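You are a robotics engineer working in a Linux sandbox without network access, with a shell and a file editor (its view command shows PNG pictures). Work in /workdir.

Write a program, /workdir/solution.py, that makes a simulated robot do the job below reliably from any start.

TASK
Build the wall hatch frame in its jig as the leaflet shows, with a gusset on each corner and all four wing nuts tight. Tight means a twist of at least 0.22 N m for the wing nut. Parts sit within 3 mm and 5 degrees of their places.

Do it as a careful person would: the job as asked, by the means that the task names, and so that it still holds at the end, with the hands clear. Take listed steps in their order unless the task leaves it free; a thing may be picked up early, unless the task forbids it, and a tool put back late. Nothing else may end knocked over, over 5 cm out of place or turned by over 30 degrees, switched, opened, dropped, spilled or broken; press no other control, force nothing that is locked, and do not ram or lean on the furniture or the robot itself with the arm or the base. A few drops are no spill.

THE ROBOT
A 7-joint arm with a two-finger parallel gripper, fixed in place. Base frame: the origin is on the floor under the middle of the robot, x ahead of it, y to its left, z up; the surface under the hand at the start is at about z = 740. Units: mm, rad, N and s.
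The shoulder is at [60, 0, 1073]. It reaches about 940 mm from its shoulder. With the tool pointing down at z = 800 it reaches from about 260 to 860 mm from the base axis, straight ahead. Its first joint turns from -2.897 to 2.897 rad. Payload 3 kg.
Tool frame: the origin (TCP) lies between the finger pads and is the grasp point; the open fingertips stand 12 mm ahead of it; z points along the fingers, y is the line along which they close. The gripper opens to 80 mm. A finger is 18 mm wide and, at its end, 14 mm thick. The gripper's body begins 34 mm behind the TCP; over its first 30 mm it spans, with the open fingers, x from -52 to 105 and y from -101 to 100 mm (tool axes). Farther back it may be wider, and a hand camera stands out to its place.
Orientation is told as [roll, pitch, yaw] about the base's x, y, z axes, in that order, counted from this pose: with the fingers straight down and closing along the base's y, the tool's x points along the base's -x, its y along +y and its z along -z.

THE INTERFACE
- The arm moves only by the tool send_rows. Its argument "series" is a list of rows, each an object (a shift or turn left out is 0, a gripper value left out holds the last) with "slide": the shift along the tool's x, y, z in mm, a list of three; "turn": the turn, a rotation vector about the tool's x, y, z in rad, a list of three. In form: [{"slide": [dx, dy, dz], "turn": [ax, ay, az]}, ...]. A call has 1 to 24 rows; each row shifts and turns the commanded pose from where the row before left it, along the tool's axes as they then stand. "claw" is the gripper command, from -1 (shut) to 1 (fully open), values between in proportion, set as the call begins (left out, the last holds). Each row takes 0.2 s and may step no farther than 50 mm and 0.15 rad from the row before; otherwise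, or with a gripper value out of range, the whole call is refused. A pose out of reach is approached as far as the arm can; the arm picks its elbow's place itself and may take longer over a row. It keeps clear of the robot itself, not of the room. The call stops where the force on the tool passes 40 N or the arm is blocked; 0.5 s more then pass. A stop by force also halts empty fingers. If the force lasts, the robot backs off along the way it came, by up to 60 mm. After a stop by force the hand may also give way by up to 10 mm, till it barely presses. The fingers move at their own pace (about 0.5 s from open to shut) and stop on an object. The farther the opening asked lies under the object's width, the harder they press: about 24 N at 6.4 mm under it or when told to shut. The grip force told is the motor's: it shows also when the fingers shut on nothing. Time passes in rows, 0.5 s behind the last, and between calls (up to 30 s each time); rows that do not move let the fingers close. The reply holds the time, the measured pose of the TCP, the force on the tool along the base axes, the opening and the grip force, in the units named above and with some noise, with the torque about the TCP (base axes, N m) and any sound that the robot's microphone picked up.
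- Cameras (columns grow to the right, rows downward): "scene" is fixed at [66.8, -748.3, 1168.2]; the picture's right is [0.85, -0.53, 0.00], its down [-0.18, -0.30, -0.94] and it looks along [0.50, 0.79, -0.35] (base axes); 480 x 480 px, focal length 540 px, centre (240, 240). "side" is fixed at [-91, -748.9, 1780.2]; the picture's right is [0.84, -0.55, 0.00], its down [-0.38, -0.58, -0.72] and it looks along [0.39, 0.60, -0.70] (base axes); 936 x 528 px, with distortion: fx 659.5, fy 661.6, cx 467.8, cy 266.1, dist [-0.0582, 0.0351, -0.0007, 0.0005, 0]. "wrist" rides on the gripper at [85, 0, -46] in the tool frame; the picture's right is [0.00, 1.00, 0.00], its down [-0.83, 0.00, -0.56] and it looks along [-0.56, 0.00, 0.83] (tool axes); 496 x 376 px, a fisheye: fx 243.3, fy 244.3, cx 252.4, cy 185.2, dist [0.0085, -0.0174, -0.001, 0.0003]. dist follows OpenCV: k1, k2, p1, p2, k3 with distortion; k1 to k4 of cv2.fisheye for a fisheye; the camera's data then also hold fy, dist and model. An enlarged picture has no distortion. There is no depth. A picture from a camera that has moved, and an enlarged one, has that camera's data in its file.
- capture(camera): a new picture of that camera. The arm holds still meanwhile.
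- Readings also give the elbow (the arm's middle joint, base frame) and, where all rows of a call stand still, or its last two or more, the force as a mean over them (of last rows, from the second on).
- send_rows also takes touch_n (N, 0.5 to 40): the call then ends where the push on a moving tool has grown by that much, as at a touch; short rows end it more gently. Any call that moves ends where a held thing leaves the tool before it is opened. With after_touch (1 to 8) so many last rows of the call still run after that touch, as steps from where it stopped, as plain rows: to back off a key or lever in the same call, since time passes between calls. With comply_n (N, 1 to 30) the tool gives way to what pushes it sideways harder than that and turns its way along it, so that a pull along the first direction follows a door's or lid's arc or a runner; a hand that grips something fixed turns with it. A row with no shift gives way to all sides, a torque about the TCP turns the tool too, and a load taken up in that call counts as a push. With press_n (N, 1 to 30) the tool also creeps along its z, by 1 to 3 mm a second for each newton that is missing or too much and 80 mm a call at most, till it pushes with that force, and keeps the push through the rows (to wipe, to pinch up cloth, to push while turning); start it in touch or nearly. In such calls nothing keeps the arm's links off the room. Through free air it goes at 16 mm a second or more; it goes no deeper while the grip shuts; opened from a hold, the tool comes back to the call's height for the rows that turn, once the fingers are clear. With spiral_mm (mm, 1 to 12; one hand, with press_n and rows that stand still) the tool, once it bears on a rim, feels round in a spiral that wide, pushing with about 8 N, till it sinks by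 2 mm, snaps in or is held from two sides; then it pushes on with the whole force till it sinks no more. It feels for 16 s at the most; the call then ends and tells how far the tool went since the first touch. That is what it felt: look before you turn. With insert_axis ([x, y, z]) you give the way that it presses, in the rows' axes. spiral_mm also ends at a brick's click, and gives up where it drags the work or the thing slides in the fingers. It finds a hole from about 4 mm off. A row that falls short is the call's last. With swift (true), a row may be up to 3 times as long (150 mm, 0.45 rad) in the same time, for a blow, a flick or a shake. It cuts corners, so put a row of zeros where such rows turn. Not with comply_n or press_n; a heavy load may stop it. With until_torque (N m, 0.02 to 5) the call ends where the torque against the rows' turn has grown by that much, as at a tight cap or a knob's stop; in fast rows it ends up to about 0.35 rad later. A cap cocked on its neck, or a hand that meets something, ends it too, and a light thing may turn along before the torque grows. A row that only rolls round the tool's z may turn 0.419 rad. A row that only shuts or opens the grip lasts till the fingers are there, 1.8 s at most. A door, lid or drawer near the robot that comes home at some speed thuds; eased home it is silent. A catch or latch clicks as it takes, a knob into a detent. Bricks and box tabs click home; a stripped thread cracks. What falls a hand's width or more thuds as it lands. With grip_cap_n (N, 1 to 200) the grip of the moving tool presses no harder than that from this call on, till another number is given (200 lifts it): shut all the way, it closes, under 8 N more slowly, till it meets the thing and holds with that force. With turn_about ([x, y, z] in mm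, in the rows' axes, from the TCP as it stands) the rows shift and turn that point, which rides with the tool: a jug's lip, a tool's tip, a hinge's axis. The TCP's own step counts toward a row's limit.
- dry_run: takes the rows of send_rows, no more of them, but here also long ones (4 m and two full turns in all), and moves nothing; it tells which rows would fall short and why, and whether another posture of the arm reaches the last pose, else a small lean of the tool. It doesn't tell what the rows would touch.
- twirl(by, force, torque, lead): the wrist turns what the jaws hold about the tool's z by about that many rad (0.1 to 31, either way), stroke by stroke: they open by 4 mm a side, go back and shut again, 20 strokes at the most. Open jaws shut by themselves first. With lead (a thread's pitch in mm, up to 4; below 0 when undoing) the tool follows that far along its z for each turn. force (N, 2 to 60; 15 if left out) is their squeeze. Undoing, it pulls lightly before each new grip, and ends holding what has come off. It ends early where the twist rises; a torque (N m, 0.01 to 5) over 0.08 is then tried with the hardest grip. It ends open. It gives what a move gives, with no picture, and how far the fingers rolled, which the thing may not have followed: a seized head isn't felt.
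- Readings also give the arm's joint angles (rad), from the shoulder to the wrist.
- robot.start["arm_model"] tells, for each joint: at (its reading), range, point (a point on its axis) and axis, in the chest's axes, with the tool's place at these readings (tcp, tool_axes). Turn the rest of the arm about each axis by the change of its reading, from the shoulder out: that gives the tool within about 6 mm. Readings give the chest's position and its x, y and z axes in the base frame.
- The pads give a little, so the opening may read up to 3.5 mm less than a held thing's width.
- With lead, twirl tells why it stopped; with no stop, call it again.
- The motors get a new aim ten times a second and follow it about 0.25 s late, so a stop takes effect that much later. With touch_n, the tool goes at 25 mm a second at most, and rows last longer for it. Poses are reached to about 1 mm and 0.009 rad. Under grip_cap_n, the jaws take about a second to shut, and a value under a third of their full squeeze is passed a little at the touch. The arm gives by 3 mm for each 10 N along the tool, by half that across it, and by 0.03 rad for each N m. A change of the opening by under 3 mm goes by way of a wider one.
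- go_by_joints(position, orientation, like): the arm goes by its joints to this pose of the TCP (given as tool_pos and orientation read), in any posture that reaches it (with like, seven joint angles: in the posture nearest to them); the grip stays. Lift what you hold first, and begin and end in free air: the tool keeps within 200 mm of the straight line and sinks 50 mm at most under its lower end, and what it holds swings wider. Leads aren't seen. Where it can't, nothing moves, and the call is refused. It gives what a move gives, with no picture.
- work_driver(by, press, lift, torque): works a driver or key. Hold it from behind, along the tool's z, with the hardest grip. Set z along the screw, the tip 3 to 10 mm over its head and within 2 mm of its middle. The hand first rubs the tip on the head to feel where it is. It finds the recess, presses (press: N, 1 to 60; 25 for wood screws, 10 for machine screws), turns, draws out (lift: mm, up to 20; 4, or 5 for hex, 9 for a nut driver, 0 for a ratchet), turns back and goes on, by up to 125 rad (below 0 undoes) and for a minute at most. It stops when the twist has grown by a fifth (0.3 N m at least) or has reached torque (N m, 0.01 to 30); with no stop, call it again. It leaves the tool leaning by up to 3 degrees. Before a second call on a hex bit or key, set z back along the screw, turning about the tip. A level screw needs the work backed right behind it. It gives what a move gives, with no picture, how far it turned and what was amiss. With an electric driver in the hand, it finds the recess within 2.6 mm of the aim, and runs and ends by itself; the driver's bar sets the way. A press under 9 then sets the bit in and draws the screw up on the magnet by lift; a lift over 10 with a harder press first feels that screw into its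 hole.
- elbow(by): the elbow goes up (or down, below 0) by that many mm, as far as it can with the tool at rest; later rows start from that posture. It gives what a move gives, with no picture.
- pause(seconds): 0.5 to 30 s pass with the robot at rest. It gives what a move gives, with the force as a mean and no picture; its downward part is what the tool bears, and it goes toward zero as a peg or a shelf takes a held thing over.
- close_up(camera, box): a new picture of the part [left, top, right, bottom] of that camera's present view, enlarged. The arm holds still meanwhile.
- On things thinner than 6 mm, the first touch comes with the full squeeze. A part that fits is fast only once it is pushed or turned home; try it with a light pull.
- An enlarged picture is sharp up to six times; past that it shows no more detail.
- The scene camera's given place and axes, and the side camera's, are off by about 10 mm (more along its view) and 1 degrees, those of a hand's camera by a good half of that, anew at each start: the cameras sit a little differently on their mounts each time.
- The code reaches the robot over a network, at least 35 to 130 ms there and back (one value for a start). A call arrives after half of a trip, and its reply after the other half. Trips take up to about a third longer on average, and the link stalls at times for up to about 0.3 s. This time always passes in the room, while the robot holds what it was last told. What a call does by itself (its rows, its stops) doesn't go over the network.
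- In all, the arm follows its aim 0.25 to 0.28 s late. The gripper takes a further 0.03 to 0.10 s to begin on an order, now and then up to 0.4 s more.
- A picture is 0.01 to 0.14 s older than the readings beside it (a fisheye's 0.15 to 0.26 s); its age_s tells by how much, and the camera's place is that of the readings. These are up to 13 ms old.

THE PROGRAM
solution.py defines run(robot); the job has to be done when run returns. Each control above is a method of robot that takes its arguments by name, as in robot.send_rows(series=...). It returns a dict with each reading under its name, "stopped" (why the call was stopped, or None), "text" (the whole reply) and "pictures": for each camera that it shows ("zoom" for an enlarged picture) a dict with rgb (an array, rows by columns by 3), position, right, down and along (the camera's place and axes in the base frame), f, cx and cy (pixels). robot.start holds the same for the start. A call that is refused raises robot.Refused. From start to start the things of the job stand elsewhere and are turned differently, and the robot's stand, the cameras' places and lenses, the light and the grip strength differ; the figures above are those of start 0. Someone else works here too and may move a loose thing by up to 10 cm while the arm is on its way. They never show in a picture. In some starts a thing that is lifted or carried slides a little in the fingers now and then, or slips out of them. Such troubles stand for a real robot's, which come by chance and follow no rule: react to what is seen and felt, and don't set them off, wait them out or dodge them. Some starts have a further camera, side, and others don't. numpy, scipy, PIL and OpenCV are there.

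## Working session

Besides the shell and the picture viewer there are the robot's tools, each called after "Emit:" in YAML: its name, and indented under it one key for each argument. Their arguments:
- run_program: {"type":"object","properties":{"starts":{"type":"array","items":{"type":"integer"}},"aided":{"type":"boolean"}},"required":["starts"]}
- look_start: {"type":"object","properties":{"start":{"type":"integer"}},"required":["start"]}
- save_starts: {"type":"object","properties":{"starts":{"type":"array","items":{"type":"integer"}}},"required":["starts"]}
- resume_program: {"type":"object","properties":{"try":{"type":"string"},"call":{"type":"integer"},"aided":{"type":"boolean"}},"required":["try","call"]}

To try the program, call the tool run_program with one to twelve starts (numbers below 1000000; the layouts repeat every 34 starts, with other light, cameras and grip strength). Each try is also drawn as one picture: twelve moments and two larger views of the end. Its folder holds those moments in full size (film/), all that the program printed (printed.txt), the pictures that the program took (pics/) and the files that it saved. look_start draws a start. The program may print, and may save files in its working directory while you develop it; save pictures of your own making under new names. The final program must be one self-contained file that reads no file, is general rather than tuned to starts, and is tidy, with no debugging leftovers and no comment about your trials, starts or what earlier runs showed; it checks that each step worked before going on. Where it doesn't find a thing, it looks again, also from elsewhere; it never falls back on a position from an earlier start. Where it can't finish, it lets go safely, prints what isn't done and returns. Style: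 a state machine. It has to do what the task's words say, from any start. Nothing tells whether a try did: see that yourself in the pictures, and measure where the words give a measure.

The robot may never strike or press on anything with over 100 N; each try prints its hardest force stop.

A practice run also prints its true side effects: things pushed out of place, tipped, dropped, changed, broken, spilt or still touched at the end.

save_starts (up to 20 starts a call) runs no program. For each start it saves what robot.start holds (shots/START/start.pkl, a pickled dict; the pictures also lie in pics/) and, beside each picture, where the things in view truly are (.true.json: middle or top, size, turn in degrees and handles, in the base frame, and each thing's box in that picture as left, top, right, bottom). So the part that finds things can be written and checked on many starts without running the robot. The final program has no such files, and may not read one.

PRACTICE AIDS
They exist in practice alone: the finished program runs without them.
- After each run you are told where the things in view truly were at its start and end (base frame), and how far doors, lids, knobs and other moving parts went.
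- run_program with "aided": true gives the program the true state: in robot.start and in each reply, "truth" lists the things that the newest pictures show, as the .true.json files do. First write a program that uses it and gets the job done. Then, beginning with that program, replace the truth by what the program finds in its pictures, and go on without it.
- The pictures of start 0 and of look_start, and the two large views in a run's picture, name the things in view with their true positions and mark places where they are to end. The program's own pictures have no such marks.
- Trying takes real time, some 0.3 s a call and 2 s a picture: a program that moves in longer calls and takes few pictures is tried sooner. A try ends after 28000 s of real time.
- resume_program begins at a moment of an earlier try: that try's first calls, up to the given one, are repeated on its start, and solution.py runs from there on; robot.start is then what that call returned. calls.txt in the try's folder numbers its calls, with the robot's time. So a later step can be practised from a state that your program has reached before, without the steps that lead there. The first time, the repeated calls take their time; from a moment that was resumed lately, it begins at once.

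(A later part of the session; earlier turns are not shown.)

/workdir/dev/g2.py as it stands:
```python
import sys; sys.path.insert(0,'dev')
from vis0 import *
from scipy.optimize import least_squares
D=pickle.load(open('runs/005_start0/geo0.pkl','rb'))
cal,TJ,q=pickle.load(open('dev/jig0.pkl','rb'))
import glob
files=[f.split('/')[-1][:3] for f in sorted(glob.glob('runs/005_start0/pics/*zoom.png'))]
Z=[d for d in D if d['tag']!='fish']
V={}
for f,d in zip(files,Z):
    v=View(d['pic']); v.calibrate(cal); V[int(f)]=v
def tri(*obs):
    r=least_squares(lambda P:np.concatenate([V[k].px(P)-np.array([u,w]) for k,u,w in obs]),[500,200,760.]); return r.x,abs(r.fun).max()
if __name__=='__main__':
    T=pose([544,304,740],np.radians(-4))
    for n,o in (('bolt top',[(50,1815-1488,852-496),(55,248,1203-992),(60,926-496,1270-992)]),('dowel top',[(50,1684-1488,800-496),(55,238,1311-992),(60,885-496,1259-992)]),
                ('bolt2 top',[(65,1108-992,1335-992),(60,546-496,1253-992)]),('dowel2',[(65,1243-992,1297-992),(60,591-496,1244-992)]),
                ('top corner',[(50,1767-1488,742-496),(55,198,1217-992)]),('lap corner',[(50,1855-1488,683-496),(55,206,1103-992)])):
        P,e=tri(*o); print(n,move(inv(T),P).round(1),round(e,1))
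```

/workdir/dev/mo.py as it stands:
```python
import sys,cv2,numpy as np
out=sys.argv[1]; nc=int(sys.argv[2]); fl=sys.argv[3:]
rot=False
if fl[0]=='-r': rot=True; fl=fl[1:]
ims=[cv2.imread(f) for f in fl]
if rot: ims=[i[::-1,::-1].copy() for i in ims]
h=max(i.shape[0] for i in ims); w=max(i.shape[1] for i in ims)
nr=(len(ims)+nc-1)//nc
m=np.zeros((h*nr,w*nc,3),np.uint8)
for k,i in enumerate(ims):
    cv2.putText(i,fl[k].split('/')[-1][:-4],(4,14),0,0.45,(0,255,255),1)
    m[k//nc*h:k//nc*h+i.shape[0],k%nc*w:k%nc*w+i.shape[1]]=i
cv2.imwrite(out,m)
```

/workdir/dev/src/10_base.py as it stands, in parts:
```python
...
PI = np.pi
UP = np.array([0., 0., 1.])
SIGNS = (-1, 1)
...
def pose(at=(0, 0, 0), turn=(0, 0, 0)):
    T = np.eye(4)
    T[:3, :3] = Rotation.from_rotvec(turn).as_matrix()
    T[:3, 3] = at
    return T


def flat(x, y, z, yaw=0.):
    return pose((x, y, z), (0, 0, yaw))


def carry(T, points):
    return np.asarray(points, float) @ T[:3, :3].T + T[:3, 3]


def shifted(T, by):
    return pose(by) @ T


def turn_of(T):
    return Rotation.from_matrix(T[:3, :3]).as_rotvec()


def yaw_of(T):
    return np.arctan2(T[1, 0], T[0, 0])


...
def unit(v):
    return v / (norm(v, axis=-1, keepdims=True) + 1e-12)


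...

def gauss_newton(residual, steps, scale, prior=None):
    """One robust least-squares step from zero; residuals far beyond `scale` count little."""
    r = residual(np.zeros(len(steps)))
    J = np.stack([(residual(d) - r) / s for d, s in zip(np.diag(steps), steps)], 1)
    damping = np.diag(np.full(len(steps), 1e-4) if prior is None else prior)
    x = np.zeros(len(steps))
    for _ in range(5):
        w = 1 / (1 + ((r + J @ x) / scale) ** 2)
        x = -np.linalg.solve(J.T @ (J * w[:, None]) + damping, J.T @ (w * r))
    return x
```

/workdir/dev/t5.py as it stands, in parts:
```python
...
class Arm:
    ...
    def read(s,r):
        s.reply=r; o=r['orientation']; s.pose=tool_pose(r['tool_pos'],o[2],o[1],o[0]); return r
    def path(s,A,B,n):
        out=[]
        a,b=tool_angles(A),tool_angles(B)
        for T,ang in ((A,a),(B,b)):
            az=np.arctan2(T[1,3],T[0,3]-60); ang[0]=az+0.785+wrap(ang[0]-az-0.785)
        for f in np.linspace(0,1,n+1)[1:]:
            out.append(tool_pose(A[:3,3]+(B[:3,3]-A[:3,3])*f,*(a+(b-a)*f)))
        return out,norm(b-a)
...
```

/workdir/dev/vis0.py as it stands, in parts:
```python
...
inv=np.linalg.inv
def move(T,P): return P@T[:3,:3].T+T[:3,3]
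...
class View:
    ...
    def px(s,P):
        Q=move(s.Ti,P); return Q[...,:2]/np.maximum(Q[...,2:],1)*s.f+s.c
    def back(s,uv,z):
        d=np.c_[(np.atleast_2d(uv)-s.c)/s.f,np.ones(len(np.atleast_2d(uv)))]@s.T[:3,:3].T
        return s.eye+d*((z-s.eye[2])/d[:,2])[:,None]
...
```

```bash
cd /workdir; python3 dev/mo.py dev/m.png 4 runs/005_start0/pics/{085,090,095,100}_zoom.png;python3 - <<'E'
import sys; sys.path.insert(0,'dev')
from g2 import *
for k in (85,90,95,100):
    v=V[k]; print(k,v.eye.round(),v.f,v.T[:3,2].round(2),v.back([248,248],748).round())
E
```

```text
85 [251. 260. 911.] 1311.7299373526107 [ 0.57  0.01 -0.82] [[363. 262. 748.]]
90 [306. 109. 860.] 1311.7299373526107 [ 0.27  0.78 -0.57] [[360. 262. 748.]]
95 [246. 374. 860.] 1311.7299373526107 [ 0.59 -0.58 -0.56] [[363. 260. 748.]]
100 [342. 260. 954.] 1311.7299373526107 [ 0.09  0.01 -1.  ] [[361. 262. 748.]]
```

View /workdir/dev/m.png

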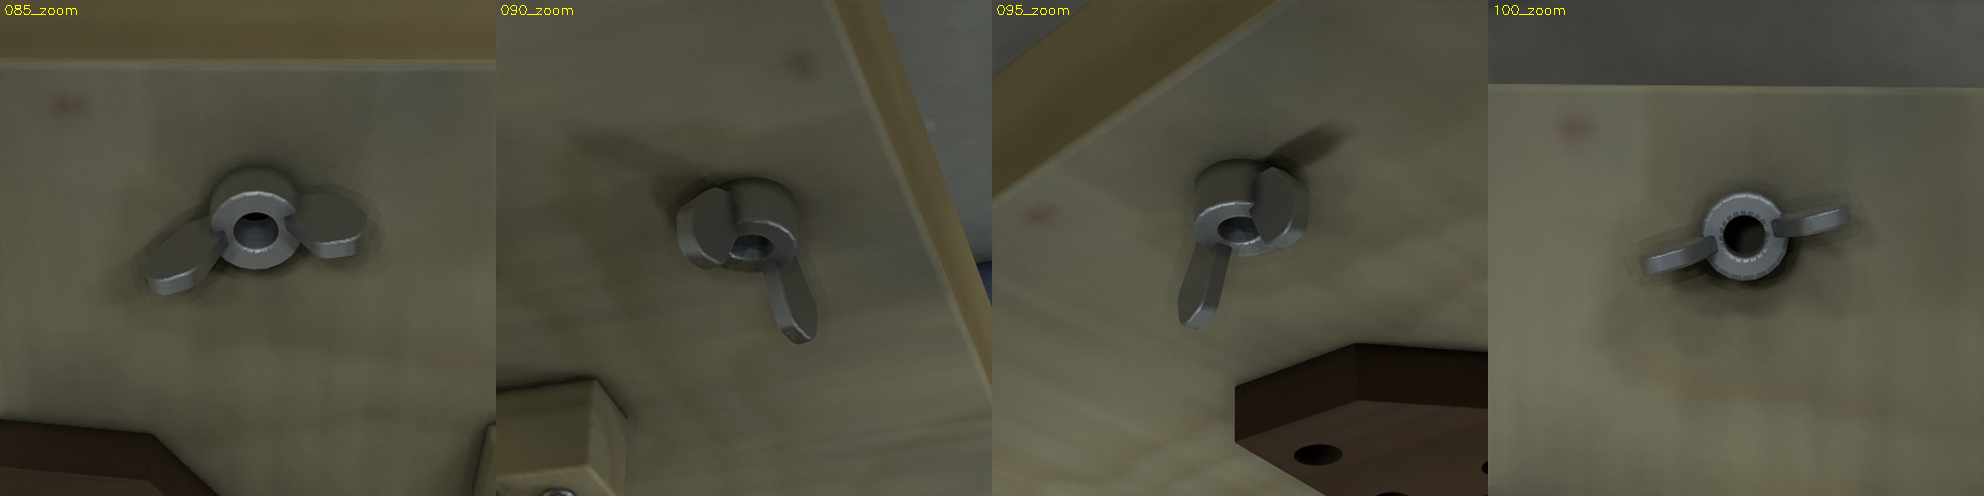

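```bash
cd /workdir; python3 - <<'E'
import sys; sys.path.insert(0,'dev')
from g2 import *
P,e=tri((85,255,230),(90,750-496,245),(95,1238-992,229),(100,1744-1488,236)); print(P,e)
a,b=V[100].back([[1642-1488,268],[1847-1488,215]],P[2]+6); yaw=np.arctan2(*(b-a)[1::-1]); print(np.degrees(yaw),np.linalg.norm(b-a))
T=pose([P[0],P[1],738.5],yaw); print(move(inv(T),V[85].eye))
X,Zz=np.meshgrid(np.arange(-20,20,.05),np.arange(22,-3,-.05)); out=[]
sg=np.sign(move(inv(T),V[85].eye)[1])
for k,Q in ((85,np.stack([X,0*X+1.5*sg,Zz],-1)),(100,np.stack([X,Zz-10,0*X+9],-1))):
    u=V[k].px(move(T,Q)).astype(np.float32); im=np.clip(cv2.remap(V[k].rgb[...,::-1].copy(),u[...,0],u[...,1],cv2.INTER_CUBIC)*2.,0,255).astype(np.uint8)
    for x in range(-20,21,5): cv2.line(im,((x+20)*20,0),((x+20)*20,500),(0,160,0)); cv2.putText(im,str(x),((x+20)*20,12),0,.4,(0,255,255))
    for z in range(0,21,5): cv2.line(im,(0,(22-z)*20),(800,(22-z)*20),(0,160,0)); cv2.putText(im,str(z),(0,(22-z)*20),0,.4,(0,255,255))
    out.append(im)
cv2.imwrite('dev/m.png',np.hstack(out))
E
```

```text
[359.53555512 262.55315255 747.45178153] 1.7454874543938104
104.9416980266771 32.45873402461859
[ 25.50301369 105.90735175 172.62313814]
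```

View /workdir/dev/m.png

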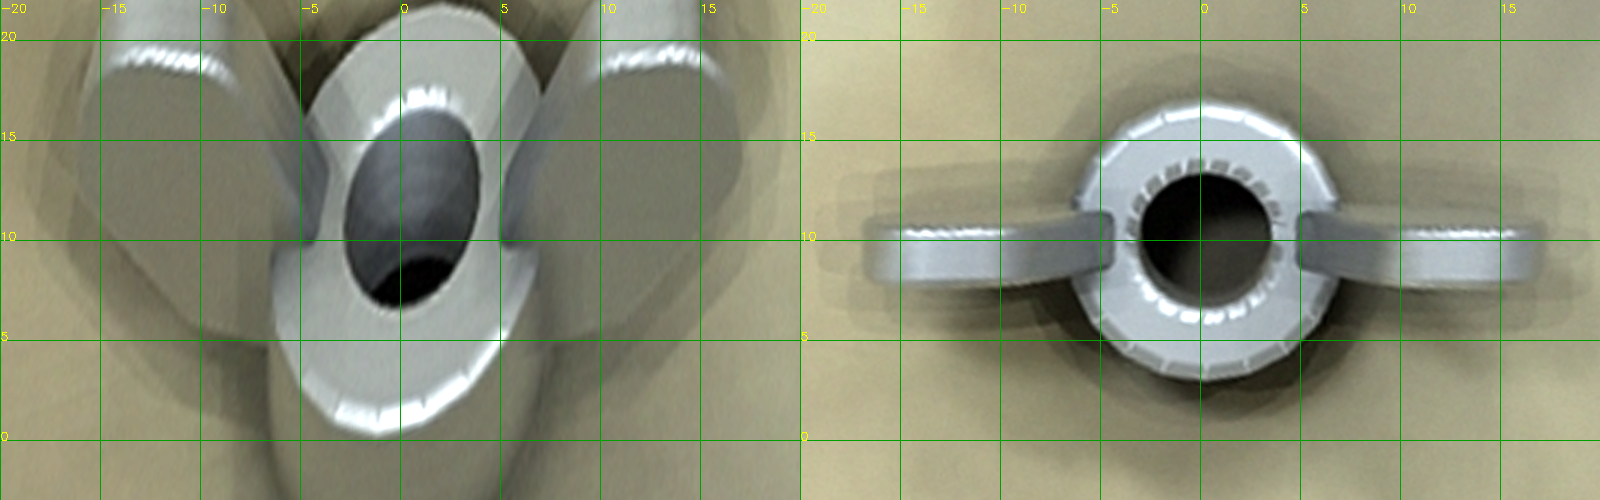

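```bash
cd /workdir/dev; python3 - <<'E'
s=open('src/10_base.py').read()
s=s[:s.index('def gauss_newton')]
s+='''def robust_step(J, r, weight, scale, sigma, offset=0.):
    """Least-squares step that cancels the residuals r; those far beyond `scale` count little.
    The unknowns, now at `offset`, are expected within `sigma` of zero."""
    prior = 1 / np.square(sigma)
    x = np.zeros(J.shape[1])
    for _ in range(5):
        w = weight / (1 + ((r + J @ x) / scale) ** 2)
        x = -np.linalg.solve(J.T @ (J * w[:, None]) + np.diag(prior), J.T @ (w * r) + prior * offset)
    return x


# ---------------------------------------------------------------- boxes: rows are three axes, centre, half sizes

def boxes(*spans):
    """Boxes from spans (x0, x1, y0, y1, z0, z1)."""
    B = np.array(spans, float).reshape(-1, 3, 2)
    return np.concatenate([np.tile(np.eye(3), (len(B), 1, 1)), B.mean(2)[:, None], np.ptp(B, axis=2)[:, None] / 2], 1)


def moved(T, B):
    out = B.copy()
    out[:, :4] = B[:, :4] @ T[:3, :3].T
    out[:, 3] += T[:3, 3]
    return out


def corners(B):
    signs = np.array(list(itertools.product(SIGNS, repeat=3)))
    return (B[:, None, 3] + (signs * B[:, None, 4]) @ B[:, :3]).reshape(-1, 3)


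def gap(A, B, far=40.):
    """Least distance between two sets of boxes by separating axes, up to `far`; below zero they overlap."""
    apart = A[:, None, 3] - B[None, :, 3]
    near = (abs(np.einsum('abj,bij->abi', apart, B[:, :3])) - B[None, :, 4]).max(2) - norm(A[:, None, 4], axis=2) < far
    i, j = np.nonzero(near)
    if not len(i):
        return far
    a, b = A[i], B[j]
    cross = np.cross(a[:, :3, None], b[:, None, :3] + 1e-6 * np.array([1, 2, 3])).reshape(-1, 9, 3)
    axes = np.concatenate([a[:, :3], b[:, :3], unit(cross)], 1)
    spans = sum(abs(axes @ c[:, :3].transpose(0, 2, 1)) @ c[:, 4, :, None] for c in (a, b))
    return min(far, (abs(axes @ apart[i, j, :, None]) - spans).max(1).min())


def hidden(B, eye, points):
    """Which of the points the boxes hide from the eye."""
    if not len(B) or not len(points):
        return np.zeros(len(points), bool)
    length = norm(eye - points, axis=1, keepdims=True)
    axes = B[:, :3].reshape(-1, 3).T
    way = ((eye - points) / length @ axes).reshape(len(points), -1, 3)
    way[abs(way) < 1e-9] = 1e-9
    middle = ((B[:, :3] @ B[:, 3, :, None])[..., 0] - (points @ axes).reshape(way.shape)) / way
    half = B[:, 4] / abs(way)
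    return (np.minimum((middle + half).min(2), length) - np.maximum((middle - half).max(2), 1.5) > 0.6).any(1)
'''
open('src/10_base.py','w').write(s)
E
cat > src/20_shapes.py <<'E'


# ---------------------------------------------------------------- shapes

class Shape:
    """A thing's edges as sample points (place, direction, the two faces' normals, rounding, convex or not),
    its upright round posts, and boxes that fill it."""

    def __init__(self, pitch=4.):
        self.pitch = pitch
        self.edges = np.zeros((0, 14))
        self.posts = []
        self.solid = boxes()

    def edge(self, a, b, face1, face2, rounding=0., convex=True):
        length = norm(b - a)
        n = min(30, max(2, round(length / self.pitch)))
        margin = min(1.5 / length, 0.2)
        rows = [np.r_[a + (b - a) * f, (b - a) / length, face1, face2, rounding, convex]
                for f in margin + (1 - 2 * margin) * (np.arange(n) + .5) / n]
        self.edges = np.vstack([self.edges, rows])

    def ring(self, x, y, z, radius, facing=1, n=12):
        for t in np.arange(n) * 2 * PI / n:
            c, s = np.cos(t), np.sin(t)
            row = np.r_[x + radius * c, y + radius * s, z, -s, c, 0, UP * facing, UP * facing, 0, 1]
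            self.edges = np.vstack([self.edges, row])
        return self

    def post(self, x, y, radius, z0, z1):
        self.posts.append((x, y, radius, z0, z1))
        return self.ring(x, y, z1, radius, n=8)

    def prism(self, outline, through, rounding=0.2):
        """A convex outline swept along the vector `through`."""
        outline, through = np.array(outline, float), np.array(through, float)
        ends = np.roll(outline, -1, 0)
        sides = unit(np.cross(ends - outline, through))
        sides *= np.sign(sides[0] @ (outline[0] - outline.mean(0)))
        for a, b, side, before in zip(outline, ends, sides, np.roll(sides, 1, 0)):
            self.edge(a, b, -unit(through), side, rounding)
            self.edge(a + through, b + through, unit(through), side, rounding)
            if side @ before < 0.8 and norm(through) > 5:
                self.edge(a, a + through, side, before, rounding)
        return self

    def block(self, span, cuts=(), rounding=0.8):
        """A box with boxes cut out of it."""
        B = np.array([span, *cuts], float).reshape(-1, 3, 2)
        grid = [np.unique(B[:, k]) for k in range(3)]
        middles = np.stack(np.meshgrid(*[(g[1:] + g[:-1]) / 2 for g in grid], indexing='ij'), -1)
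        full = np.ones(middles.shape[:3], bool)
        for cut in B[1:]:
            full &= ~((middles > cut[:, 0]) & (middles < cut[:, 1])).all(-1)
        for j, k in np.ndindex(full.shape[1:]):
            for filled, i0, i1 in runs(full[:, j, k]):
                if filled:
                    self.fill((*grid[0][[i0, i1]], *grid[1][j:j + 2], *grid[2][k:k + 2]))
        E = np.eye(3)
        for w in range(3):
            u, v = (w + 1) % 3, (w + 2) % 3
            cells = np.pad(full, 1).transpose(w, u, v)[1:-1]
            for i, j in np.ndindex(len(grid[u]), len(grid[v])):
                for around, m0, m1 in runs(map(tuple, cells[:, i:i + 2, j:j + 2].reshape(-1, 4))):
                    if sum(around) in (1, 3):
                        convex = sum(around) == 1
                        a, b = divmod(around.index(convex), 2)
                        base, out = E[u] * grid[u][i] + E[v] * grid[v][j], 1 if convex else -1
                        self.edge(base + E[w] * grid[w][m0], base + E[w] * grid[w][m1], E[u] * (1 - 2 * a) * out,
                                  E[v] * (1 - 2 * b) * out, rounding * convex, convex)
        return self

    def fill(self, *spans):
        self.solid = np.vstack([self.solid, boxes(*spans)])
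        return self

    def outline(self, eye):
        """Points and directions of the edges that face the eye, and which of them are silhouettes."""
        P, along, face1, face2, rounding, convex = np.split(self.edges, [3, 6, 9, 12, 13], 1)
        sight = unit(eye - P)
        facing = np.sort([(sight * face1).sum(1), (sight * face2).sum(1)], 0)
        shown = np.where(convex[:, 0] > 0, facing[1], facing[0]) > 0.1
        rim, between = facing[0] <= 0, face1 + face2
        grazing = unit(np.cross(along, sight))
        grazing *= np.sign((grazing * between).sum(1, keepdims=True))
        P = P + rounding * (np.where(rim[:, None], grazing, unit(between)) - between)
        found = [np.c_[P, along, rim][shown]]
        for x, y, radius, z0, z1 in self.posts:
            side = radius * unit(np.array([y - eye[1], eye[0] - x, 0]))
            found += [[np.r_[s * side + (x, y, z), UP, 1] for s in SIGNS for z in np.arange(z0 + 1, z1, 2.5)]]
        found = np.vstack(found)
        found = found[~hidden(self.solid, eye, found[:, :3])]
        return found[:, :3], found[:, 3:6], found[:, 6] > 0


def runs(values):
    """Each run of equal values, with its first index and the one past its last."""
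    start = 0
    for value, group in itertools.groupby(values):
        end = start + len(list(group))
        yield value, start, end
        start = end


PLATE, HALF, TALL = 12., 9.5, 38.            # the plate's thickness; half width and height of the frame's timber
RAIL_Y, END_X, INNER_X, GROOVE_Y, DOWEL_X = 90.5, 130.5, 43.5, 33.9, 104.5
BOLT_TOP, GUSSET_THICK = 57., 12.
GUSSET_HOLE = np.array([-15.5, -15.5, 0.])
CLEATS = np.array([(a * x, b * y, dx, dy) for a in SIGNS for b in SIGNS
                   for x, y, dx, dy in ((87, 74.5, 16, 6), (87, 106.5, 16, 6), (147.5, 90.5, 7, 12))])


def jig_shape():
    """Its origin is the middle of the plate's top."""
    shape = Shape(6).block((-160, 160, -120, 120, -PLATE, 0), rounding=0.5)
    for x, y, dx, dy in CLEATS:
        shape.block((x - dx, x + dx, y - dy, y + dy, 0, 10), rounding=1.8)
    return shape


def rail_shape():
    shape = Shape().block((-140, 140, -HALF, HALF, 0, TALL),
                          [(s * x - 10, s * x + 10, -HALF, HALF, 19, TALL) for s in SIGNS for x in (INNER_X, 130)])
    for s in SIGNS:
        shape.post(s * END_X, 0, 2.9, 21, BOLT_TOP).post(s * DOWEL_X, 0, 4, TALL, 46)
    return shape


def stud_shape(grooves, holes=()):
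    """Grooves are given as their x and the side they are on."""
    shape = Shape().block((-100, 100, -HALF, HALF, 0, TALL),
                          [(s * 90 - 10, s * 90 + 10, -HALF, HALF, 0, 19) for s in SIGNS]
                          + [(x - 10, x + 10, *sorted((side * 4.5, side * HALF)), 12, TALL) for x, side in grooves])
    for x in holes:
        shape.ring(x, 0, TALL, 3.9).ring(x, 0, 19, 3.9, -1)
    return shape


def gusset_shape():
    outline = (-25, -25), (24.5, -25), (24.5, 2), (2, 24.5), (-25, 24.5)
    shape = Shape().prism([(x, y, 0) for x, y in outline], UP * GUSSET_THICK)
    for x, y, radius in (*GUSSET_HOLE[:2], 3.8), (10.5, -15.5, 4.7), (-15.5, 10.5, 4.7):
        shape.ring(x, y, GUSSET_THICK, radius).ring(x, y, 0, radius, -1)
    return shape.fill((-24.5, 24, -24.5, 2, 0, 12), (-24.5, 2, -24.5, 24, 0, 12), (0, 13, 0, 13, 0, 12))


def nut_shape():
    shape = Shape(2).post(0, 0, 6.8, 0, 9).ring(0, 0, 9, 6.8, n=10).ring(0, 0, 9, 3.4, n=16)
    for s in SIGNS:
        wing = (6.5, 4), (10, 5), (16, 11.5), (16.5, 15), (14.5, 18), (9.5, 18), (5, 9)
        shape.prism([(s * x, -1.5, z) for x, z in wing], (0, 3, 0))
        shape.fill((*sorted((s * 8.5, s * 15)), -1.3, 1.3, 10, 17))
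    return shape.fill((-5, 5, -4.5, 4.5, 0, 8.5))
E
cat > src/30_vision.py <<'E'


# ---------------------------------------------------------------- pictures

class View:
    """An undistorted picture with its camera's pose, and the boxes of the hand that stands in it."""

    def __init__(self, picture, hand, correction=np.eye(4)):
        u, _, vt = np.linalg.svd(np.stack([picture[k] for k in ('right', 'down', 'along')], 1))
        self.told = pose(picture['position'])
        self.told[:3, :3] = u @ vt
        self.focal, self.centre = picture['f'], np.array([picture['cx'], picture['cy']]) - 0.5
        self.image = cv2.GaussianBlur(picture['rgb'].astype(np.float32) + 12, (0, 0), 0.7)
        self.hand = hand
        self.correct(correction)

    def correct(self, correction):
        self.pose = self.told @ correction
        self.eye = self.pose[:3, 3]
        self.free = np.ones(self.image.shape[:2], np.uint8)
        self.free[:3] = self.free[-3:] = self.free[:, :3] = self.free[:, -3:] = 0
        for box in self.hand:
            cv2.fillConvexPoly(self.free, cv2.convexHull(self.pixels(corners(box[None])).astype(np.int32)), 0)

    def depth(self, points):
        return (points - self.eye) @ self.pose[:3, 2]

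    def pixels(self, points):
        local = (points - self.eye) @ self.pose[:3, :3]
        return (local[..., :2] / np.maximum(local[..., 2:], 1) * self.focal + self.centre).astype(np.float32)

    def rays(self, pixels):
        return unit(np.c_[(pixels - self.centre) / self.focal, np.ones(len(pixels))] @ self.pose[:3, :3].T)

    def on_level(self, pixels, z):
        rays = self.rays(pixels)
        return self.eye + rays * (z - self.eye[2]) / np.minimum(rays[:, 2:], -0.01)

    def sample(self, pixels):
        return cv2.remap(self.image, pixels.astype(np.float32), None, cv2.INTER_LINEAR, borderMode=cv2.BORDER_REPLICATE)

    def shows(self, points):
        at = np.clip(np.round(self.pixels(points)), 0, np.array(self.free.shape[::-1]) - 1).astype(int)
        return self.free[at[..., 1], at[..., 0]] > 0

    def match(self, shape, T, reach, others, rims_only=False):
        """Looks up to `reach` to both sides of each visible edge point of the shape for an edge in the picture.
        Gives the points, the normals of the sight planes, the points' distances from the edges, and weights."""
        P, along, rim = shape.outline(carry(inv(T), self.eye))
        P, along = carry(T, P), along @ T[:3, :3].T
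        normal = np.cross(along, unit(P - self.eye))
        keep = self.shows(P) & (norm(normal, axis=1) > 0.3) & (rim | (not rims_only))
        keep[keep] = ~hidden(others, self.eye, P[keep])
        P, along, normal = P[keep], along[keep], unit(normal[keep])
        if not len(P):
            return P, normal, np.zeros(0), np.zeros(0)
        pixel = np.median(self.depth(P)) / self.focal
        reach = max(reach, 1.5 * pixel)
        offsets = np.arange(-np.ceil(2 * reach / pixel) - 2, np.ceil(2 * reach / pixel) + 2.5) * pixel / 2
        across = P[:, None] + normal[:, None] * offsets[:, None]
        profile = sum(self.sample(self.pixels(across + k * pixel * along[:, None])) for k in (-1, 0, 1))
        slope = norm(profile[:, 2:] - profile[:, :-2], axis=2) / profile.mean((1, 2))[:, None]
        left, middle, right, offsets = slope[:, :-2], slope[:, 1:-1], slope[:, 2:], offsets[2:-2]
        merit = np.where((middle >= left) & (middle > right), middle * np.exp(-(offsets / reach) ** 2), 0)
        best = np.arange(len(P)), merit.argmax(1)
        a, b, c = left[best], middle[best], right[best]
        at = offsets[best[1]] + np.clip(0.5 * (a - c) / np.minimum(a - 2 * b + c, -1e-6), -1, 1) * pixel / 2
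        return P, normal, -at, np.minimum(b / 0.15, 1) * (merit[best] > 0.025)


def twist_rows(points, normals, frame):
    """How the points move along their normals per shift and turn of the frame."""
    return np.c_[normals @ frame[:3, :3], np.cross(points - frame[:3, 3], normals) @ frame[:3, :3]]


ON_LEVEL = np.array([20, 20, 0.01, 1e-5, 1e-5, 0.5])      # how free a fit is in each shift and turn
ANY_WAY = np.array([20, 20, 20, 0.5, 0.5, 0.5])


def fit(shape, T, views, others=boxes(), freedom=ON_LEVEL, axes=np.eye(4), reaches=(4, 3, 2, 1.2, 0.8)):
    """Moves the pose T till the shape's edges lie on those of the views.  Gives the pose and the share that do."""
    total = np.zeros(6)
    middle = shape.edges[:, :3].mean(0)
    for reach in reaches:
        found = [view.match(shape, T, reach, others) for view in views]
        P, normal, distance, weight = (np.concatenate(column) for column in zip(*found))
        if len(P) < 15:
            return T, 0.
        frame = shifted(axes, carry(T, middle) - axes[:3, 3])
        J = twist_rows(P, normal, frame)
        x = robust_step(J, distance, weight, max(0.2, reach / 4), freedom, total)
        total += x
        T = frame @ pose(x[:3], x[3:]) @ inv(frame) @ T
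    pixel = np.concatenate([view.depth(f[0]) / view.focal for view, f in zip(views, found)])
    return T, np.mean(np.sqrt(weight) * np.exp(-((distance + J @ x) / np.hypot(0.6, 0.6 * pixel)) ** 2))


# ---------------------------------------------------------------- the jig, and the hand camera's true place

JIG = jig_shape()
TABLE_Z = 740.


def find_cleats(view):
    """Yellow spots of the view that form the pattern of the jig's cleats: the jig's pose, the cleats' places
    in it and the spots' pixels.  None if there are too few."""
    log = np.log(view.image)
    yellow = (log[..., 0] + log[..., 1]) / 2 - log[..., 2]
    yellow -= cv2.morphologyEx(yellow, cv2.MORPH_OPEN, np.ones((45, 45), np.uint8))
    _, _, stats, pixels = cv2.connectedComponentsWithStats(((yellow > 0.7) * view.free).astype(np.uint8))
    spots = view.on_level(pixels, TABLE_Z + PLATE + 7)
    area = stats[:, 4] * (view.depth(spots) / view.focal) ** 2
    keep = (area > 150) & (area < 1000) & (stats[:, 4] > 8)
    pixels, spots, cleats = pixels[keep], spots[keep, :2] @ [1, 1j], CLEATS[:, :2] @ [1, 1j]
    best, most = None, 6.
    for (a, b), (c, d) in itertools.product(itertools.combinations(spots, 2), itertools.permutations(cleats, 2)):
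        turn = (b - a) / (d - c)
        if abs(d - c) > 140 and abs(abs(turn) - 1) < 0.1:
            middle = a - turn * c
            miss = abs((middle + turn * cleats)[:, None] - spots)
            count = np.exp(-(miss.min(1) / 8) ** 2).sum()
            if count > most and (1j * turn / middle).real > 0:
                seen = miss.min(1) < 8
                most, best = count, (flat(middle.real, middle.imag, TABLE_Z + PLATE, np.angle(turn)),
                                     np.c_[CLEATS[seen, :2], np.full(seen.sum(), 7.)], pixels[miss.argmin(1)[seen]])
    return best


def calibrate(views, jig):
    """From views of the jig at several turns of the hand: the jig's pose, the correction of the camera's told
    pose, and how well the two fit."""
    freedom = np.array([30, 30, 0.01, 1e-5, 1e-5, 0.3, 30, 30, 30, 0.1, 0.1, 0.1])
    cleats = [find_cleats(view) for view in views]
    correction = np.eye(4)
    for reach in (None, None, None, 3, 2, 1.5, 1, 0.8):
        rows = []
        for view, seen in zip(views, cleats):
            if reach:
                P, normal, distance, weight = view.match(JIG, jig, reach, boxes(), rims_only=True)
            elif seen:
                P = np.tile(carry(jig, seen[1]), (2, 1))
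                normal = np.vstack([unit(np.cross(view.rays(seen[2]), view.pose[:3, k])) for k in (0, 1)])
                distance, weight = ((P - view.eye) * normal).sum(1), np.ones(len(P))
            else:
                continue
            rows.append(np.c_[twist_rows(P, normal, jig), -twist_rows(P, normal, view.pose), distance, weight])
        rows = np.vstack(rows)
        x = robust_step(rows[:, :12], rows[:, 12], rows[:, 13], max(0.2, reach / 4) if reach else 4, freedom)
        jig, correction = jig @ pose(x[:3], x[3:6]), correction @ pose(x[6:9], x[9:])
        for view in views:
            view.correct(correction)
    return jig, correction, np.mean(abs(rows[:, 12]) < 0.5)
E
cat > src/25_hand.py <<'E'


def finger_boxes(width):
    w = width / 2
    return boxes(*[(-x, x, *sorted((s * (w + y0), s * (w + y1))), z0, z1) for s in SIGNS
                   for x, y0, y1, z0, z1 in ((9, 0, 14, -6, 12), (10.5, 0, 20, -15, -6), (10.5, 0, 26, -34, -15))])


HAND_BODY = boxes((-22, 22, -93, 93, -42, -34), (-32, 32, -101, 101, -100, -40), (-53, -28, -35, 35, -100, -45),
                  (28, 111, -18, 18, -100, -38), (-60, 60, -60, 60, -290, -100))
E
cat > vt.py <<'E'
import pickle,glob,time,json,sys
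exec(''.join(open(f).read() for f in sorted(glob.glob('/workdir/dev/src/[1-3]*.py'))))
def load(s):
    d=pickle.load(open(glob.glob(f'/workdir/runs/*_start{s}/survey.pkl')[-1],'rb'))
    V=[View(e['pic'],moved(e['tool'],finger_boxes(78))) for e in d['D']]
    for v,e in zip(V,d['D']): v.tool=e['tool']; v.rgb=e['pic']['rgb']
    f=find_cleats(V[0]); jig,cor,q=calibrate(V[1:5],f[0])
    for v in V: v.correct(cor)
    return V,jig,cor,q,f
def truth(s):
    T={}
    for c in('scene','wrist','side'):
        for t in json.load(open(f'/workdir/shots/{s}/pics/000_{c}.true.json'))['things']: T[tuple(t['centre'])]=t
    return list(T.values())
def draw(v,items,scale=2,gain=1.3):
    im=cv2.resize(np.clip((v.image-12)[...,::-1]*gain,0,255).astype(np.uint8),None,fx=scale,fy=scale,interpolation=cv2.INTER_CUBIC)
    im[cv2.resize(v.free,None,fx=scale,fy=scale)==0]//=2
    for sh,T in items:
        P=carry(T,sh.outline(carry(inv(T),v.eye))[0])
        for u in (v.pixels(P)+.5)*scale-.5:
            if abs(u).max()<5000: cv2.circle(im,tuple(np.round(u*8).astype(int)),8,(0,255,0),-1,cv2.LINE_AA,3)
    return im
if __name__=='__main__':
    for s in range(6):
        t=time.time(); V,jig,cor,q,f=load(s)
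        M=np.array([np.r_[(inv(v.tool)@v.pose)[:3,3]] for v in V])
        print(s,len(f[1]),f[0][:2,3].round(),jig[:3,3].round(2),np.degrees(yaw_of(jig)).round(2),cor[:3,3].round(1),turn_of(cor).round(4),round(q,2),M.mean(0).round(1),M.std(0).round(2),round(time.time()-t,1))
        for v in V[1:]:
            T,sc=fit(JIG,jig,[v]); d=inv(jig)@T
            print('    ',d[:2,3].round(2),round(yaw_of(d),4),round(sc,2),end=';') if s<2 else 0
        if s<2: print()
E
python3 vt.py
```

```text
0 12 [580.  88.] [580.62  95.22 752.  ] -89.36 [ -2.5  -1.3 -15.6] [-0.0066  0.0172 -0.0171] 0.74 [ 94.6  -2.4 -58.1] [0.27 0.21 0.15] 0.2
     [-0.02 -0.09] -0.0003 0.74;     [ 0.5  -0.15] 0.0004 0.74;     [-0.08  0.03] 0.0005 0.8;     [ 0.04 -0.37] -0.0009 0.7;     [-1.73  0.34] -0.0028 0.63;     [-1.36  2.08] -0.0002 0.72;     [2.13 3.63] 0.0031 0.81;     [1.16 1.06] 0.002 0.72;     [ 0.99 -1.25] -0.0003 0.77;     [ 1.02 -3.54] -0.0021 0.77;     [-1.87 -2.48] -0.0005 0.64;     [-2.22 -0.94] -0.0027 0.66;
1 12 [369. 444.] [377.66 442.49 752.  ] -44.93 [-5.1  2.   2.7] [-0.0069  0.0084 -0.0003] 0.69 [ 82.6  -4.8 -45.9] [0.32 0.39 0.18] 0.2
     [ 0.12 -0.05] -0.0003 0.72;     [ 0.31 -0.03] 0.0009 0.73;     [-0.05  0.01] 0.0004 0.75;     [-0.02 -0.43] -0.0002 0.68;     [-0.3   0.15] -0.0012 0.66;     [-0.21 -0.07] -0.0018 0.75;     [0.12 1.14] 0.0039 0.76;     [ 0.23 -0.35] -0.0063 0.67;     [ 0.2  -0.01] 0.0005 0.69;     [-0.02 -0.24] -0.0002 0.74;     [-0.56  0.06] -0.0006 0.67;     [-0.52  0.29] -0.0021 0.64;
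2 12 [480. 467.] [484.77 477.9  752.  ] -44.53 [-1.9  4.5 -7.2] [0.0022 0.0152 0.0002] 0.72 [ 85.8  -2.1 -55.3] [0.39 0.36 0.1 ] 0.2
3 8 [390. 410.] [413.59 406.54 752.  ] -44.06 [-4.2 -0.1 -6.6] [-0.0144  0.0072 -0.0103] 0.67 [ 89.8  -4.  -52.1] [0.28 0.35 0.14] 0.2Traceback (most recent call last):
  File "/workdir/dev/vt.py", line 25, in <module>
    t=time.time(); V,jig,cor,q,f=load(s)
                                 ~~~~^^^
  File "/workdir/dev/vt.py", line 7, in load
    f=find_cleats(V[0]); jig,cor,q=calibrate(V[1:5],f[0])
                                                    ~^^^
TypeError: 'NoneType' object is not subscriptable
```

```bash
cd /workdir/dev; cat > a1.py <<'E'
from vt import *
out=[]
for s in range(6):
    d=pickle.load(open(glob.glob(f'/workdir/runs/*_start{s}/survey.pkl')[-1],'rb'))
    V=[View(e['pic'],moved(e['tool'],finger_boxes(78))) for e in d['D']]
    print(s,[0 if f is None else len(f[1]) for f in map(find_cleats,V)])
    if s in(3,4,5):
        view=V[0]; log = np.log(view.image)
        yellow = (log[..., 0] + log[..., 1]) / 2 - log[..., 2]
        y2=yellow - cv2.morphologyEx(yellow, cv2.MORPH_OPEN, np.ones((45, 45), np.uint8))
        im=draw(view,[],1); im[y2>0.7]=(255,0,255); out.append(im)
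cv2.imwrite('m.png',np.hstack(out))
E
python3 a1.py
```

```text
0 [12, 12, 12, 12, 12, 11, 0, 0, 9, 9, 0, 0, 9]
1 [12, 12, 11, 12, 12, 11, 0, 0, 8, 8, 0, 0, 9]
2 [12, 12, 12, 12, 12, 10, 0, 0, 10, 9, 0, 0, 10]
3 [8, 11, 11, 12, 12, 11, 0, 0, 8, 9, 0, 0, 10]
4 [0, 12, 12, 12, 12, 9, 0, 0, 9, 7, 0, 0, 11]
5 [0, 12, 12, 12, 12, 10, 0, 0, 8, 7, 0, 0, 9]
```

View /workdir/dev/m.png

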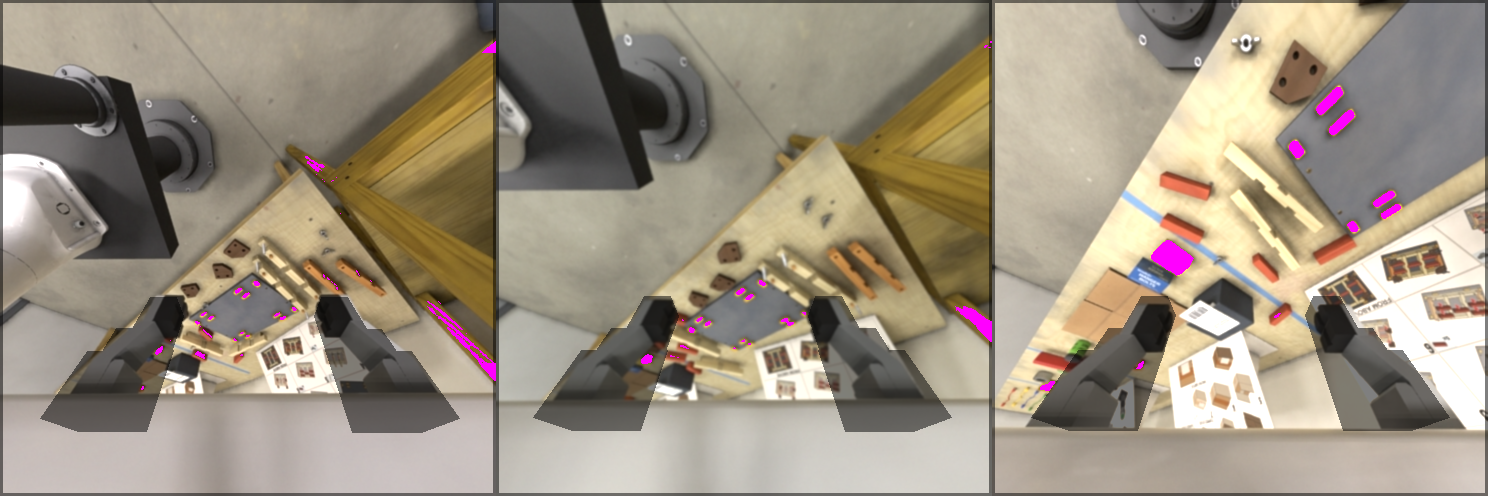

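```bash
cd /workdir/dev; python3 - <<'E'
s=open('src/30_vision.py').read()
s=s.replace('''def find_cleats(view):
    """Yellow spots of the view that form the pattern of the jig's cleats: the jig's pose, the cleats' places
    in it and the spots' pixels.  None if there are too few."""
    log = np.log(view.image)
    yellow = (log[..., 0] + log[..., 1]) / 2 - log[..., 2]
''','''def yellowness(colours):
    return np.log(colours) @ np.float32([0.5, 0.5, -1])


def spot_jig(view, cell=5., n=44):
    """The jig's rough pose from its blue plate and yellow cleats, and how well they match."""
    axis = np.arange(-1000, 1000, cell)
    points = np.stack([*np.meshgrid(axis, axis), np.full((len(axis),) * 2, TABLE_Z + PLATE + 5)], -1)
    plan, shown = yellowness(view.sample(view.pixels(points))), view.shows(points)
    plan[~shown] = np.median(plan[shown])
    plan += np.random.default_rng(0).normal(0, 0.02, plan.shape)
    patch = np.stack(np.meshgrid(*[np.arange(-n, n + 1) * cell] * 2, [0]), -1)[:, :, 0]
    best = None, 0.
    for yaw in np.radians(np.arange(0, 180, 3)):
        local = carry(flat(0, 0, 0, -yaw), patch)[..., :2]
        template = -0.45 * (abs(local) < (160, 120)).all(-1)
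        template[(abs(local[:, :, None] - CLEATS[:, :2]) < CLEATS[:, 2:] + 1).all(-1).any(-1)] = 0.6
        template = cv2.GaussianBlur(template.astype(np.float32), (0, 0), 1)
        _, score, _, (i, j) = cv2.minMaxLoc(cv2.matchTemplate(plan, template, cv2.TM_CCOEFF_NORMED))
        x, y = axis[i + n], axis[j + n]
        if score > best[1] and 300 < np.hypot(x, y) < 900:
            best = flat(x, y, TABLE_Z + PLATE, yaw - PI * (y * np.cos(yaw) < x * np.sin(yaw))), score
    return best


def find_cleats(view):
    """Yellow spots of the view that form the pattern of the jig's cleats: the jig's pose, the cleats' places
    in it and the spots' pixels.  None if there are too few."""
    yellow = yellowness(view.image)
''')
open('src/30_vision.py','w').write(s)
s=open('vt.py').read()
s=s.replace("f=find_cleats(V[0]); jig,cor,q=calibrate(V[1:5],f[0])","f=spot_jig(V[0]); jig,cor,q=calibrate(V[1:],f[0])").replace("len(f[1])","round(f[1],2)")
s=s.replace("V=[View(e['pic'],moved(e['tool'],finger_boxes(78))) for e in d['D']]","V=[View(e['pic'],moved(e['tool'],np.vstack([finger_boxes(78),HAND_BODY[:1]]))) for e in d['D']]")
s=s.replace("if s<2","if s<4")
open('vt.py','w').write(s)
E
python3 vt.py
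```

```text
0 0.8 [580.  90.] [580.74  95.14 752.  ] -90.02 [ -0.2  -1.  -15.5] [-0.0059  0.0101 -0.0077] 0.67 [ 94.3  -0.1 -58.2] [0.27 0.21 0.15] 0.5
     [-0.1  -0.19] -0.0003 0.74;     [ 0.36 -0.18] 0.0002 0.73;     [-0.09  0.03] 0.0001 0.8;     [ 0.05 -0.37] -0.0005 0.7;     [ 0.28 -0.28] -0.0002 0.68;     [ 0.33 -0.34] -0.0002 0.74;     [0.97 0.71] 0.0027 0.82;     [0.16 0.11] 0.0015 0.73;     [-0.03 -0.09] -0.0003 0.77;     [-0.02 -0.2 ] -0.0026 0.77;     [0.3  0.11] 0.0008 0.65;     [-0.4  -0.23] -0.0001 0.76;
1 0.75 [370. 445.] [377.71 442.55 752.  ] -45.03 [-4.3  2.2  2.8] [-0.006   0.0058  0.0005] 0.64 [ 82.4  -4.  -45.9] [0.32 0.39 0.18] 0.5
     [ 0.14 -0.12] 0.0 0.69;     [ 0.44 -0.06] 0.0003 0.73;     [-0.02 -0.05] 0.0003 0.72;     [ 0.08 -0.5 ] -0.0002 0.69;     [ 0.17 -0.04] -0.0002 0.67;     [ 0.24 -0.41] -0.0014 0.74;     [-0.01  0.62] 0.0035 0.76;     [ 0.23 -0.62] -0.0066 0.67;     [ 0.08 -0.01] 0.0007 0.71;     [-0.07  0.12] -0.0013 0.74;     [-0.06  0.08] -0.0001 0.68;     [-0.1   0.06] -0.0005 0.65;
2 0.73 [480. 470.] [484.94 477.9  752.  ] -45.02 [-0.2  4.4 -7.2] [0.0024 0.0098 0.0069] 0.7 [ 85.8  -0.4 -55.3] [0.39 0.36 0.1 ] 0.5
     [-0.02 -0.17] -0.0003 0.77;     [ 0.07 -0.26] 0.0008 0.77;     [-0.16 -0.  ] 0.0004 0.77;     [ 0.1  -0.38] -0.0004 0.71;     [ 0.03 -0.31] -0.0003 0.75;     [ 0.31 -0.43] -0.0029 0.74;     [0.55 0.08] 0.005 0.77;     [ 0.28 -0.63] 0.0004 0.75;     [-0.14 -0.22] -0.0009 0.74;     [0.   0.08] -0.001 0.8;     [-0.08 -0.23] 0.0003 0.74;     [ 0.03 -0.03] -0.0005 0.75;
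3 0.68 [395. 410.] [413.61 406.12 752.  ] -44.98 [-1.7 -0.1 -6.5] [-0.0144 -0.0012  0.0032] 0.61 [ 89.8  -1.5 -52.1] [0.28 0.35 0.14] 0.5
     [ 0.02 -0.51] -0.0008 0.76;     [ 0.38 -0.  ] 0.0005 0.75;     [-0.42  0.16] 0.0011 0.77;     [ 0.06 -0.17] 0.0002 0.67;     [ 0.07 -0.13] -0.0 0.7;     [-0.28 -0.17] -0.0006 0.69;     [0.28 0.14] 0.0033 0.81;     [ 0.45 -0.17] 0.0011 0.72;     [-0.13 -0.63] 0.0004 0.73;     [-0.17 -0.61] -0.0013 0.75;     [ 0.38 -0.04] -0.0002 0.69;     [-0.09 -0.04] -0.001 0.65;
4 0.72 [555. 405.] [555.27 406.76 752.  ] -44.99 [ 2.5 -0.8 -6.6] [ 0.0032 -0.0012  0.005 ] 0.56 [ 90.2   2.8 -52. ] [0.2  0.24 0.12] 0.5
5 0.6 [415. 480.] [413.67 477.49 752.  ] -44.98 [-1.5 -0.1  2.3] [ 0.0066 -0.0026 -0.0017] 0.58 [ 84.6  -1.3 -45. ] [0.28 0.32 0.2 ] 0.5
```

```bash
cd /workdir/dev; cat > a1.py <<'E'
from vt import *
for s in range(6):
    V,jig,cor,q,f=load(s)
    A=np.vstack([np.c_[v.tool[:3,:3],np.eye(3)] for v in V]); b=np.concatenate([v.told[:3,3]-v.tool[:3,3] for v in V])
    x=np.linalg.lstsq(A,b,rcond=None)[0]; r=(b-A@x).reshape(-1,3)
    rv=np.array([turn_of(inv(v.tool)@v.told) for v in V]); M=pose((0,0,0),rv.mean(0))
    e=np.array([turn_of(v.told@inv(M)@inv(v.tool)) for v in V])
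    print(s,x.round(2),r.std(0).round(2),e.std(0).round(4), [round(d['pic']['age_s'],2) for d in pickle.load(open(glob.glob(f'/workdir/runs/*_start{s}/survey.pkl')[-1],'rb'))['D']][:4])
    if s<2: print(np.c_[r.round(2),e.round(4)*1000])
E
python3 a1.py
```

```text
0 [ 85.01   0.   -46.29   0.33   0.16  -0.39] [0.12 0.1  0.15] [0.0007 0.001  0.0007] [0.18, 0.18, 0.17, 0.17]
[[-0.12 -0.06  0.   -0.3   0.1   0.1 ]
 [-0.09  0.13  0.34 -0.7  -3.1  -1.6 ]
 [ 0.11 -0.2  -0.19  0.1  -0.5   0.1 ]
 [ 0.1   0.01 -0.06 -0.3  -2.   -0.3 ]
 [ 0.06  0.05 -0.05  0.3  -1.1   0.4 ]
 [-0.15 -0.11  0.13 -0.5   0.3   0.2 ]
 [-0.08  0.14 -0.06 -0.6  -0.8  -0.1 ]
 [ 0.1   0.07  0.14 -1.5  -1.4   0.1 ]
 [ 0.11  0.12  0.07 -1.3  -0.6   0.5 ]
 [-0.17 -0.07 -0.04 -0.   -1.5   0.3 ]
 [-0.1  -0.11 -0.04  0.2  -0.3   0.9 ]
 [ 0.19 -0.04 -0.27  0.8   0.1   0.4 ]
 [ 0.03  0.08  0.03  1.1   0.4  -1.5 ]]
1 [ 8.577e+01 -2.000e-02 -4.685e+01 -4.400e-01  3.100e-01  1.300e-01] [0.21 0.2  0.16] [0.0009 0.0009 0.0008] [0.23, 0.21, 0.22, 0.22]
[[-0.3  -0.   -0.18 -0.8   0.7  -0.1 ]
 [-0.06  0.05  0.25  2.6   0.9   0.4 ]
 [ 0.18 -0.08 -0.22  1.9   0.1   0.1 ]
 [ 0.17 -0.22  0.06  0.1   2.1  -0.2 ]
 [-0.28  0.11 -0.11  0.9   0.6  -0.8 ]
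 [ 0.36  0.05  0.19  0.9   2.   -1.  ]
 [-0.03 -0.22 -0.1   1.3   1.   -1.4 ]
 [-0.02  0.48 -0.22  1.4  -0.8   1.6 ]
 [-0.21 -0.19 -0.    0.3  -0.8  -1.1 ]
 [ 0.2  -0.01  0.11  0.1  -0.   -0.1 ]
 [-0.03 -0.29  0.2   0.8  -0.   -0.1 ]
 [ 0.29  0.16  0.14  0.2   1.8   0.8 ]
 [-0.25  0.17 -0.12  0.5   0.2  -0.  ]]
2 [ 8.582e+01 -7.000e-02 -4.749e+01  5.400e-01  2.100e-01 -7.000e-01] [0.17 0.19 0.07] [0.0008 0.0004 0.0007] [0.17, 0.18, 0.17, 0.19]
3 [ 8.583e+01  7.000e-02 -4.744e+01 -4.800e-01 -1.700e-01 -6.900e-01] [0.14 0.14 0.12] [0.0006 0.0007 0.0007] [0.17, 0.16, 0.18, 0.17]
4 [ 8.588e+01  5.000e-02 -4.742e+01 -1.500e-01  2.600e-01 -4.400e-01] [0.13 0.13 0.11] [0.0008 0.0008 0.0006] [0.19, 0.21, 0.2, 0.18]
5 [ 8.578e+01 -4.000e-02 -4.742e+01 -3.400e-01  2.400e-01 -4.400e-01] [0.19 0.19 0.19] [0.0005 0.0006 0.0008] [0.25, 0.25, 0.25, 0.25]
```

```bash
cd /workdir/dev; cat > a1.py <<'E'
from vt import *
def qual(V,jig):
    r=np.concatenate([v.match(JIG,jig,1,boxes(),True)[2] for v in V]); return np.median(abs(r)).round(3)
for s in range(6):
    V,jig,cor,q,f=load(s); a=qual(V[1:],jig); M1=(inv(V[3].tool)@V[3].pose)
    M=inv(V[0].tool)@V[0].told
    for v in V: v.told=v.tool@M; v.correct(np.eye(4))
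    j2,cor,q2=calibrate(V[1:],f[0]); print(s,a,qual(V[1:],j2),(j2-jig)[:3,3].round(2),(M@cor)[:3,3].round(2),M1[:3,3].round(2))
E
python3 a1.py; grep -n "joints allow" -r /workdir/runs/008_start0/printed.txt | head -3
```

```text
0 0.346 0.339 [-0.81 -0.16 -0.  ] [ 9.439e+01 -3.000e-02 -5.841e+01] [ 94.72   0.25 -58.09]
1 0.355 0.368 [ 0.72 -0.7  -0.  ] [ 82.1   -5.28 -45.75] [ 82.6   -4.37 -45.98]
2 0.292 0.31 [-0.34 -0.65  0.  ] [ 86.46  -0.13 -55.01] [ 86.3    0.34 -55.28]
3 0.368 0.338 [0.12 0.36 0.  ] [ 89.78  -1.42 -52.21] [ 90.    -2.05 -52.04]
4 0.419 0.462 [-0.34 -0.2   0.  ] [ 90.87   2.76 -51.57] [ 90.22   2.65 -52.1 ]
5 0.412 0.391 [ 0.18 -0.19  0.  ] [ 84.77  -1.12 -44.86] [ 85.1   -1.18 -44.87]
21:joints allow a turn about the tool's z of: [2.618, -4.538]
37:joints allow a turn about the tool's z of: [2.618, -4.538]
```

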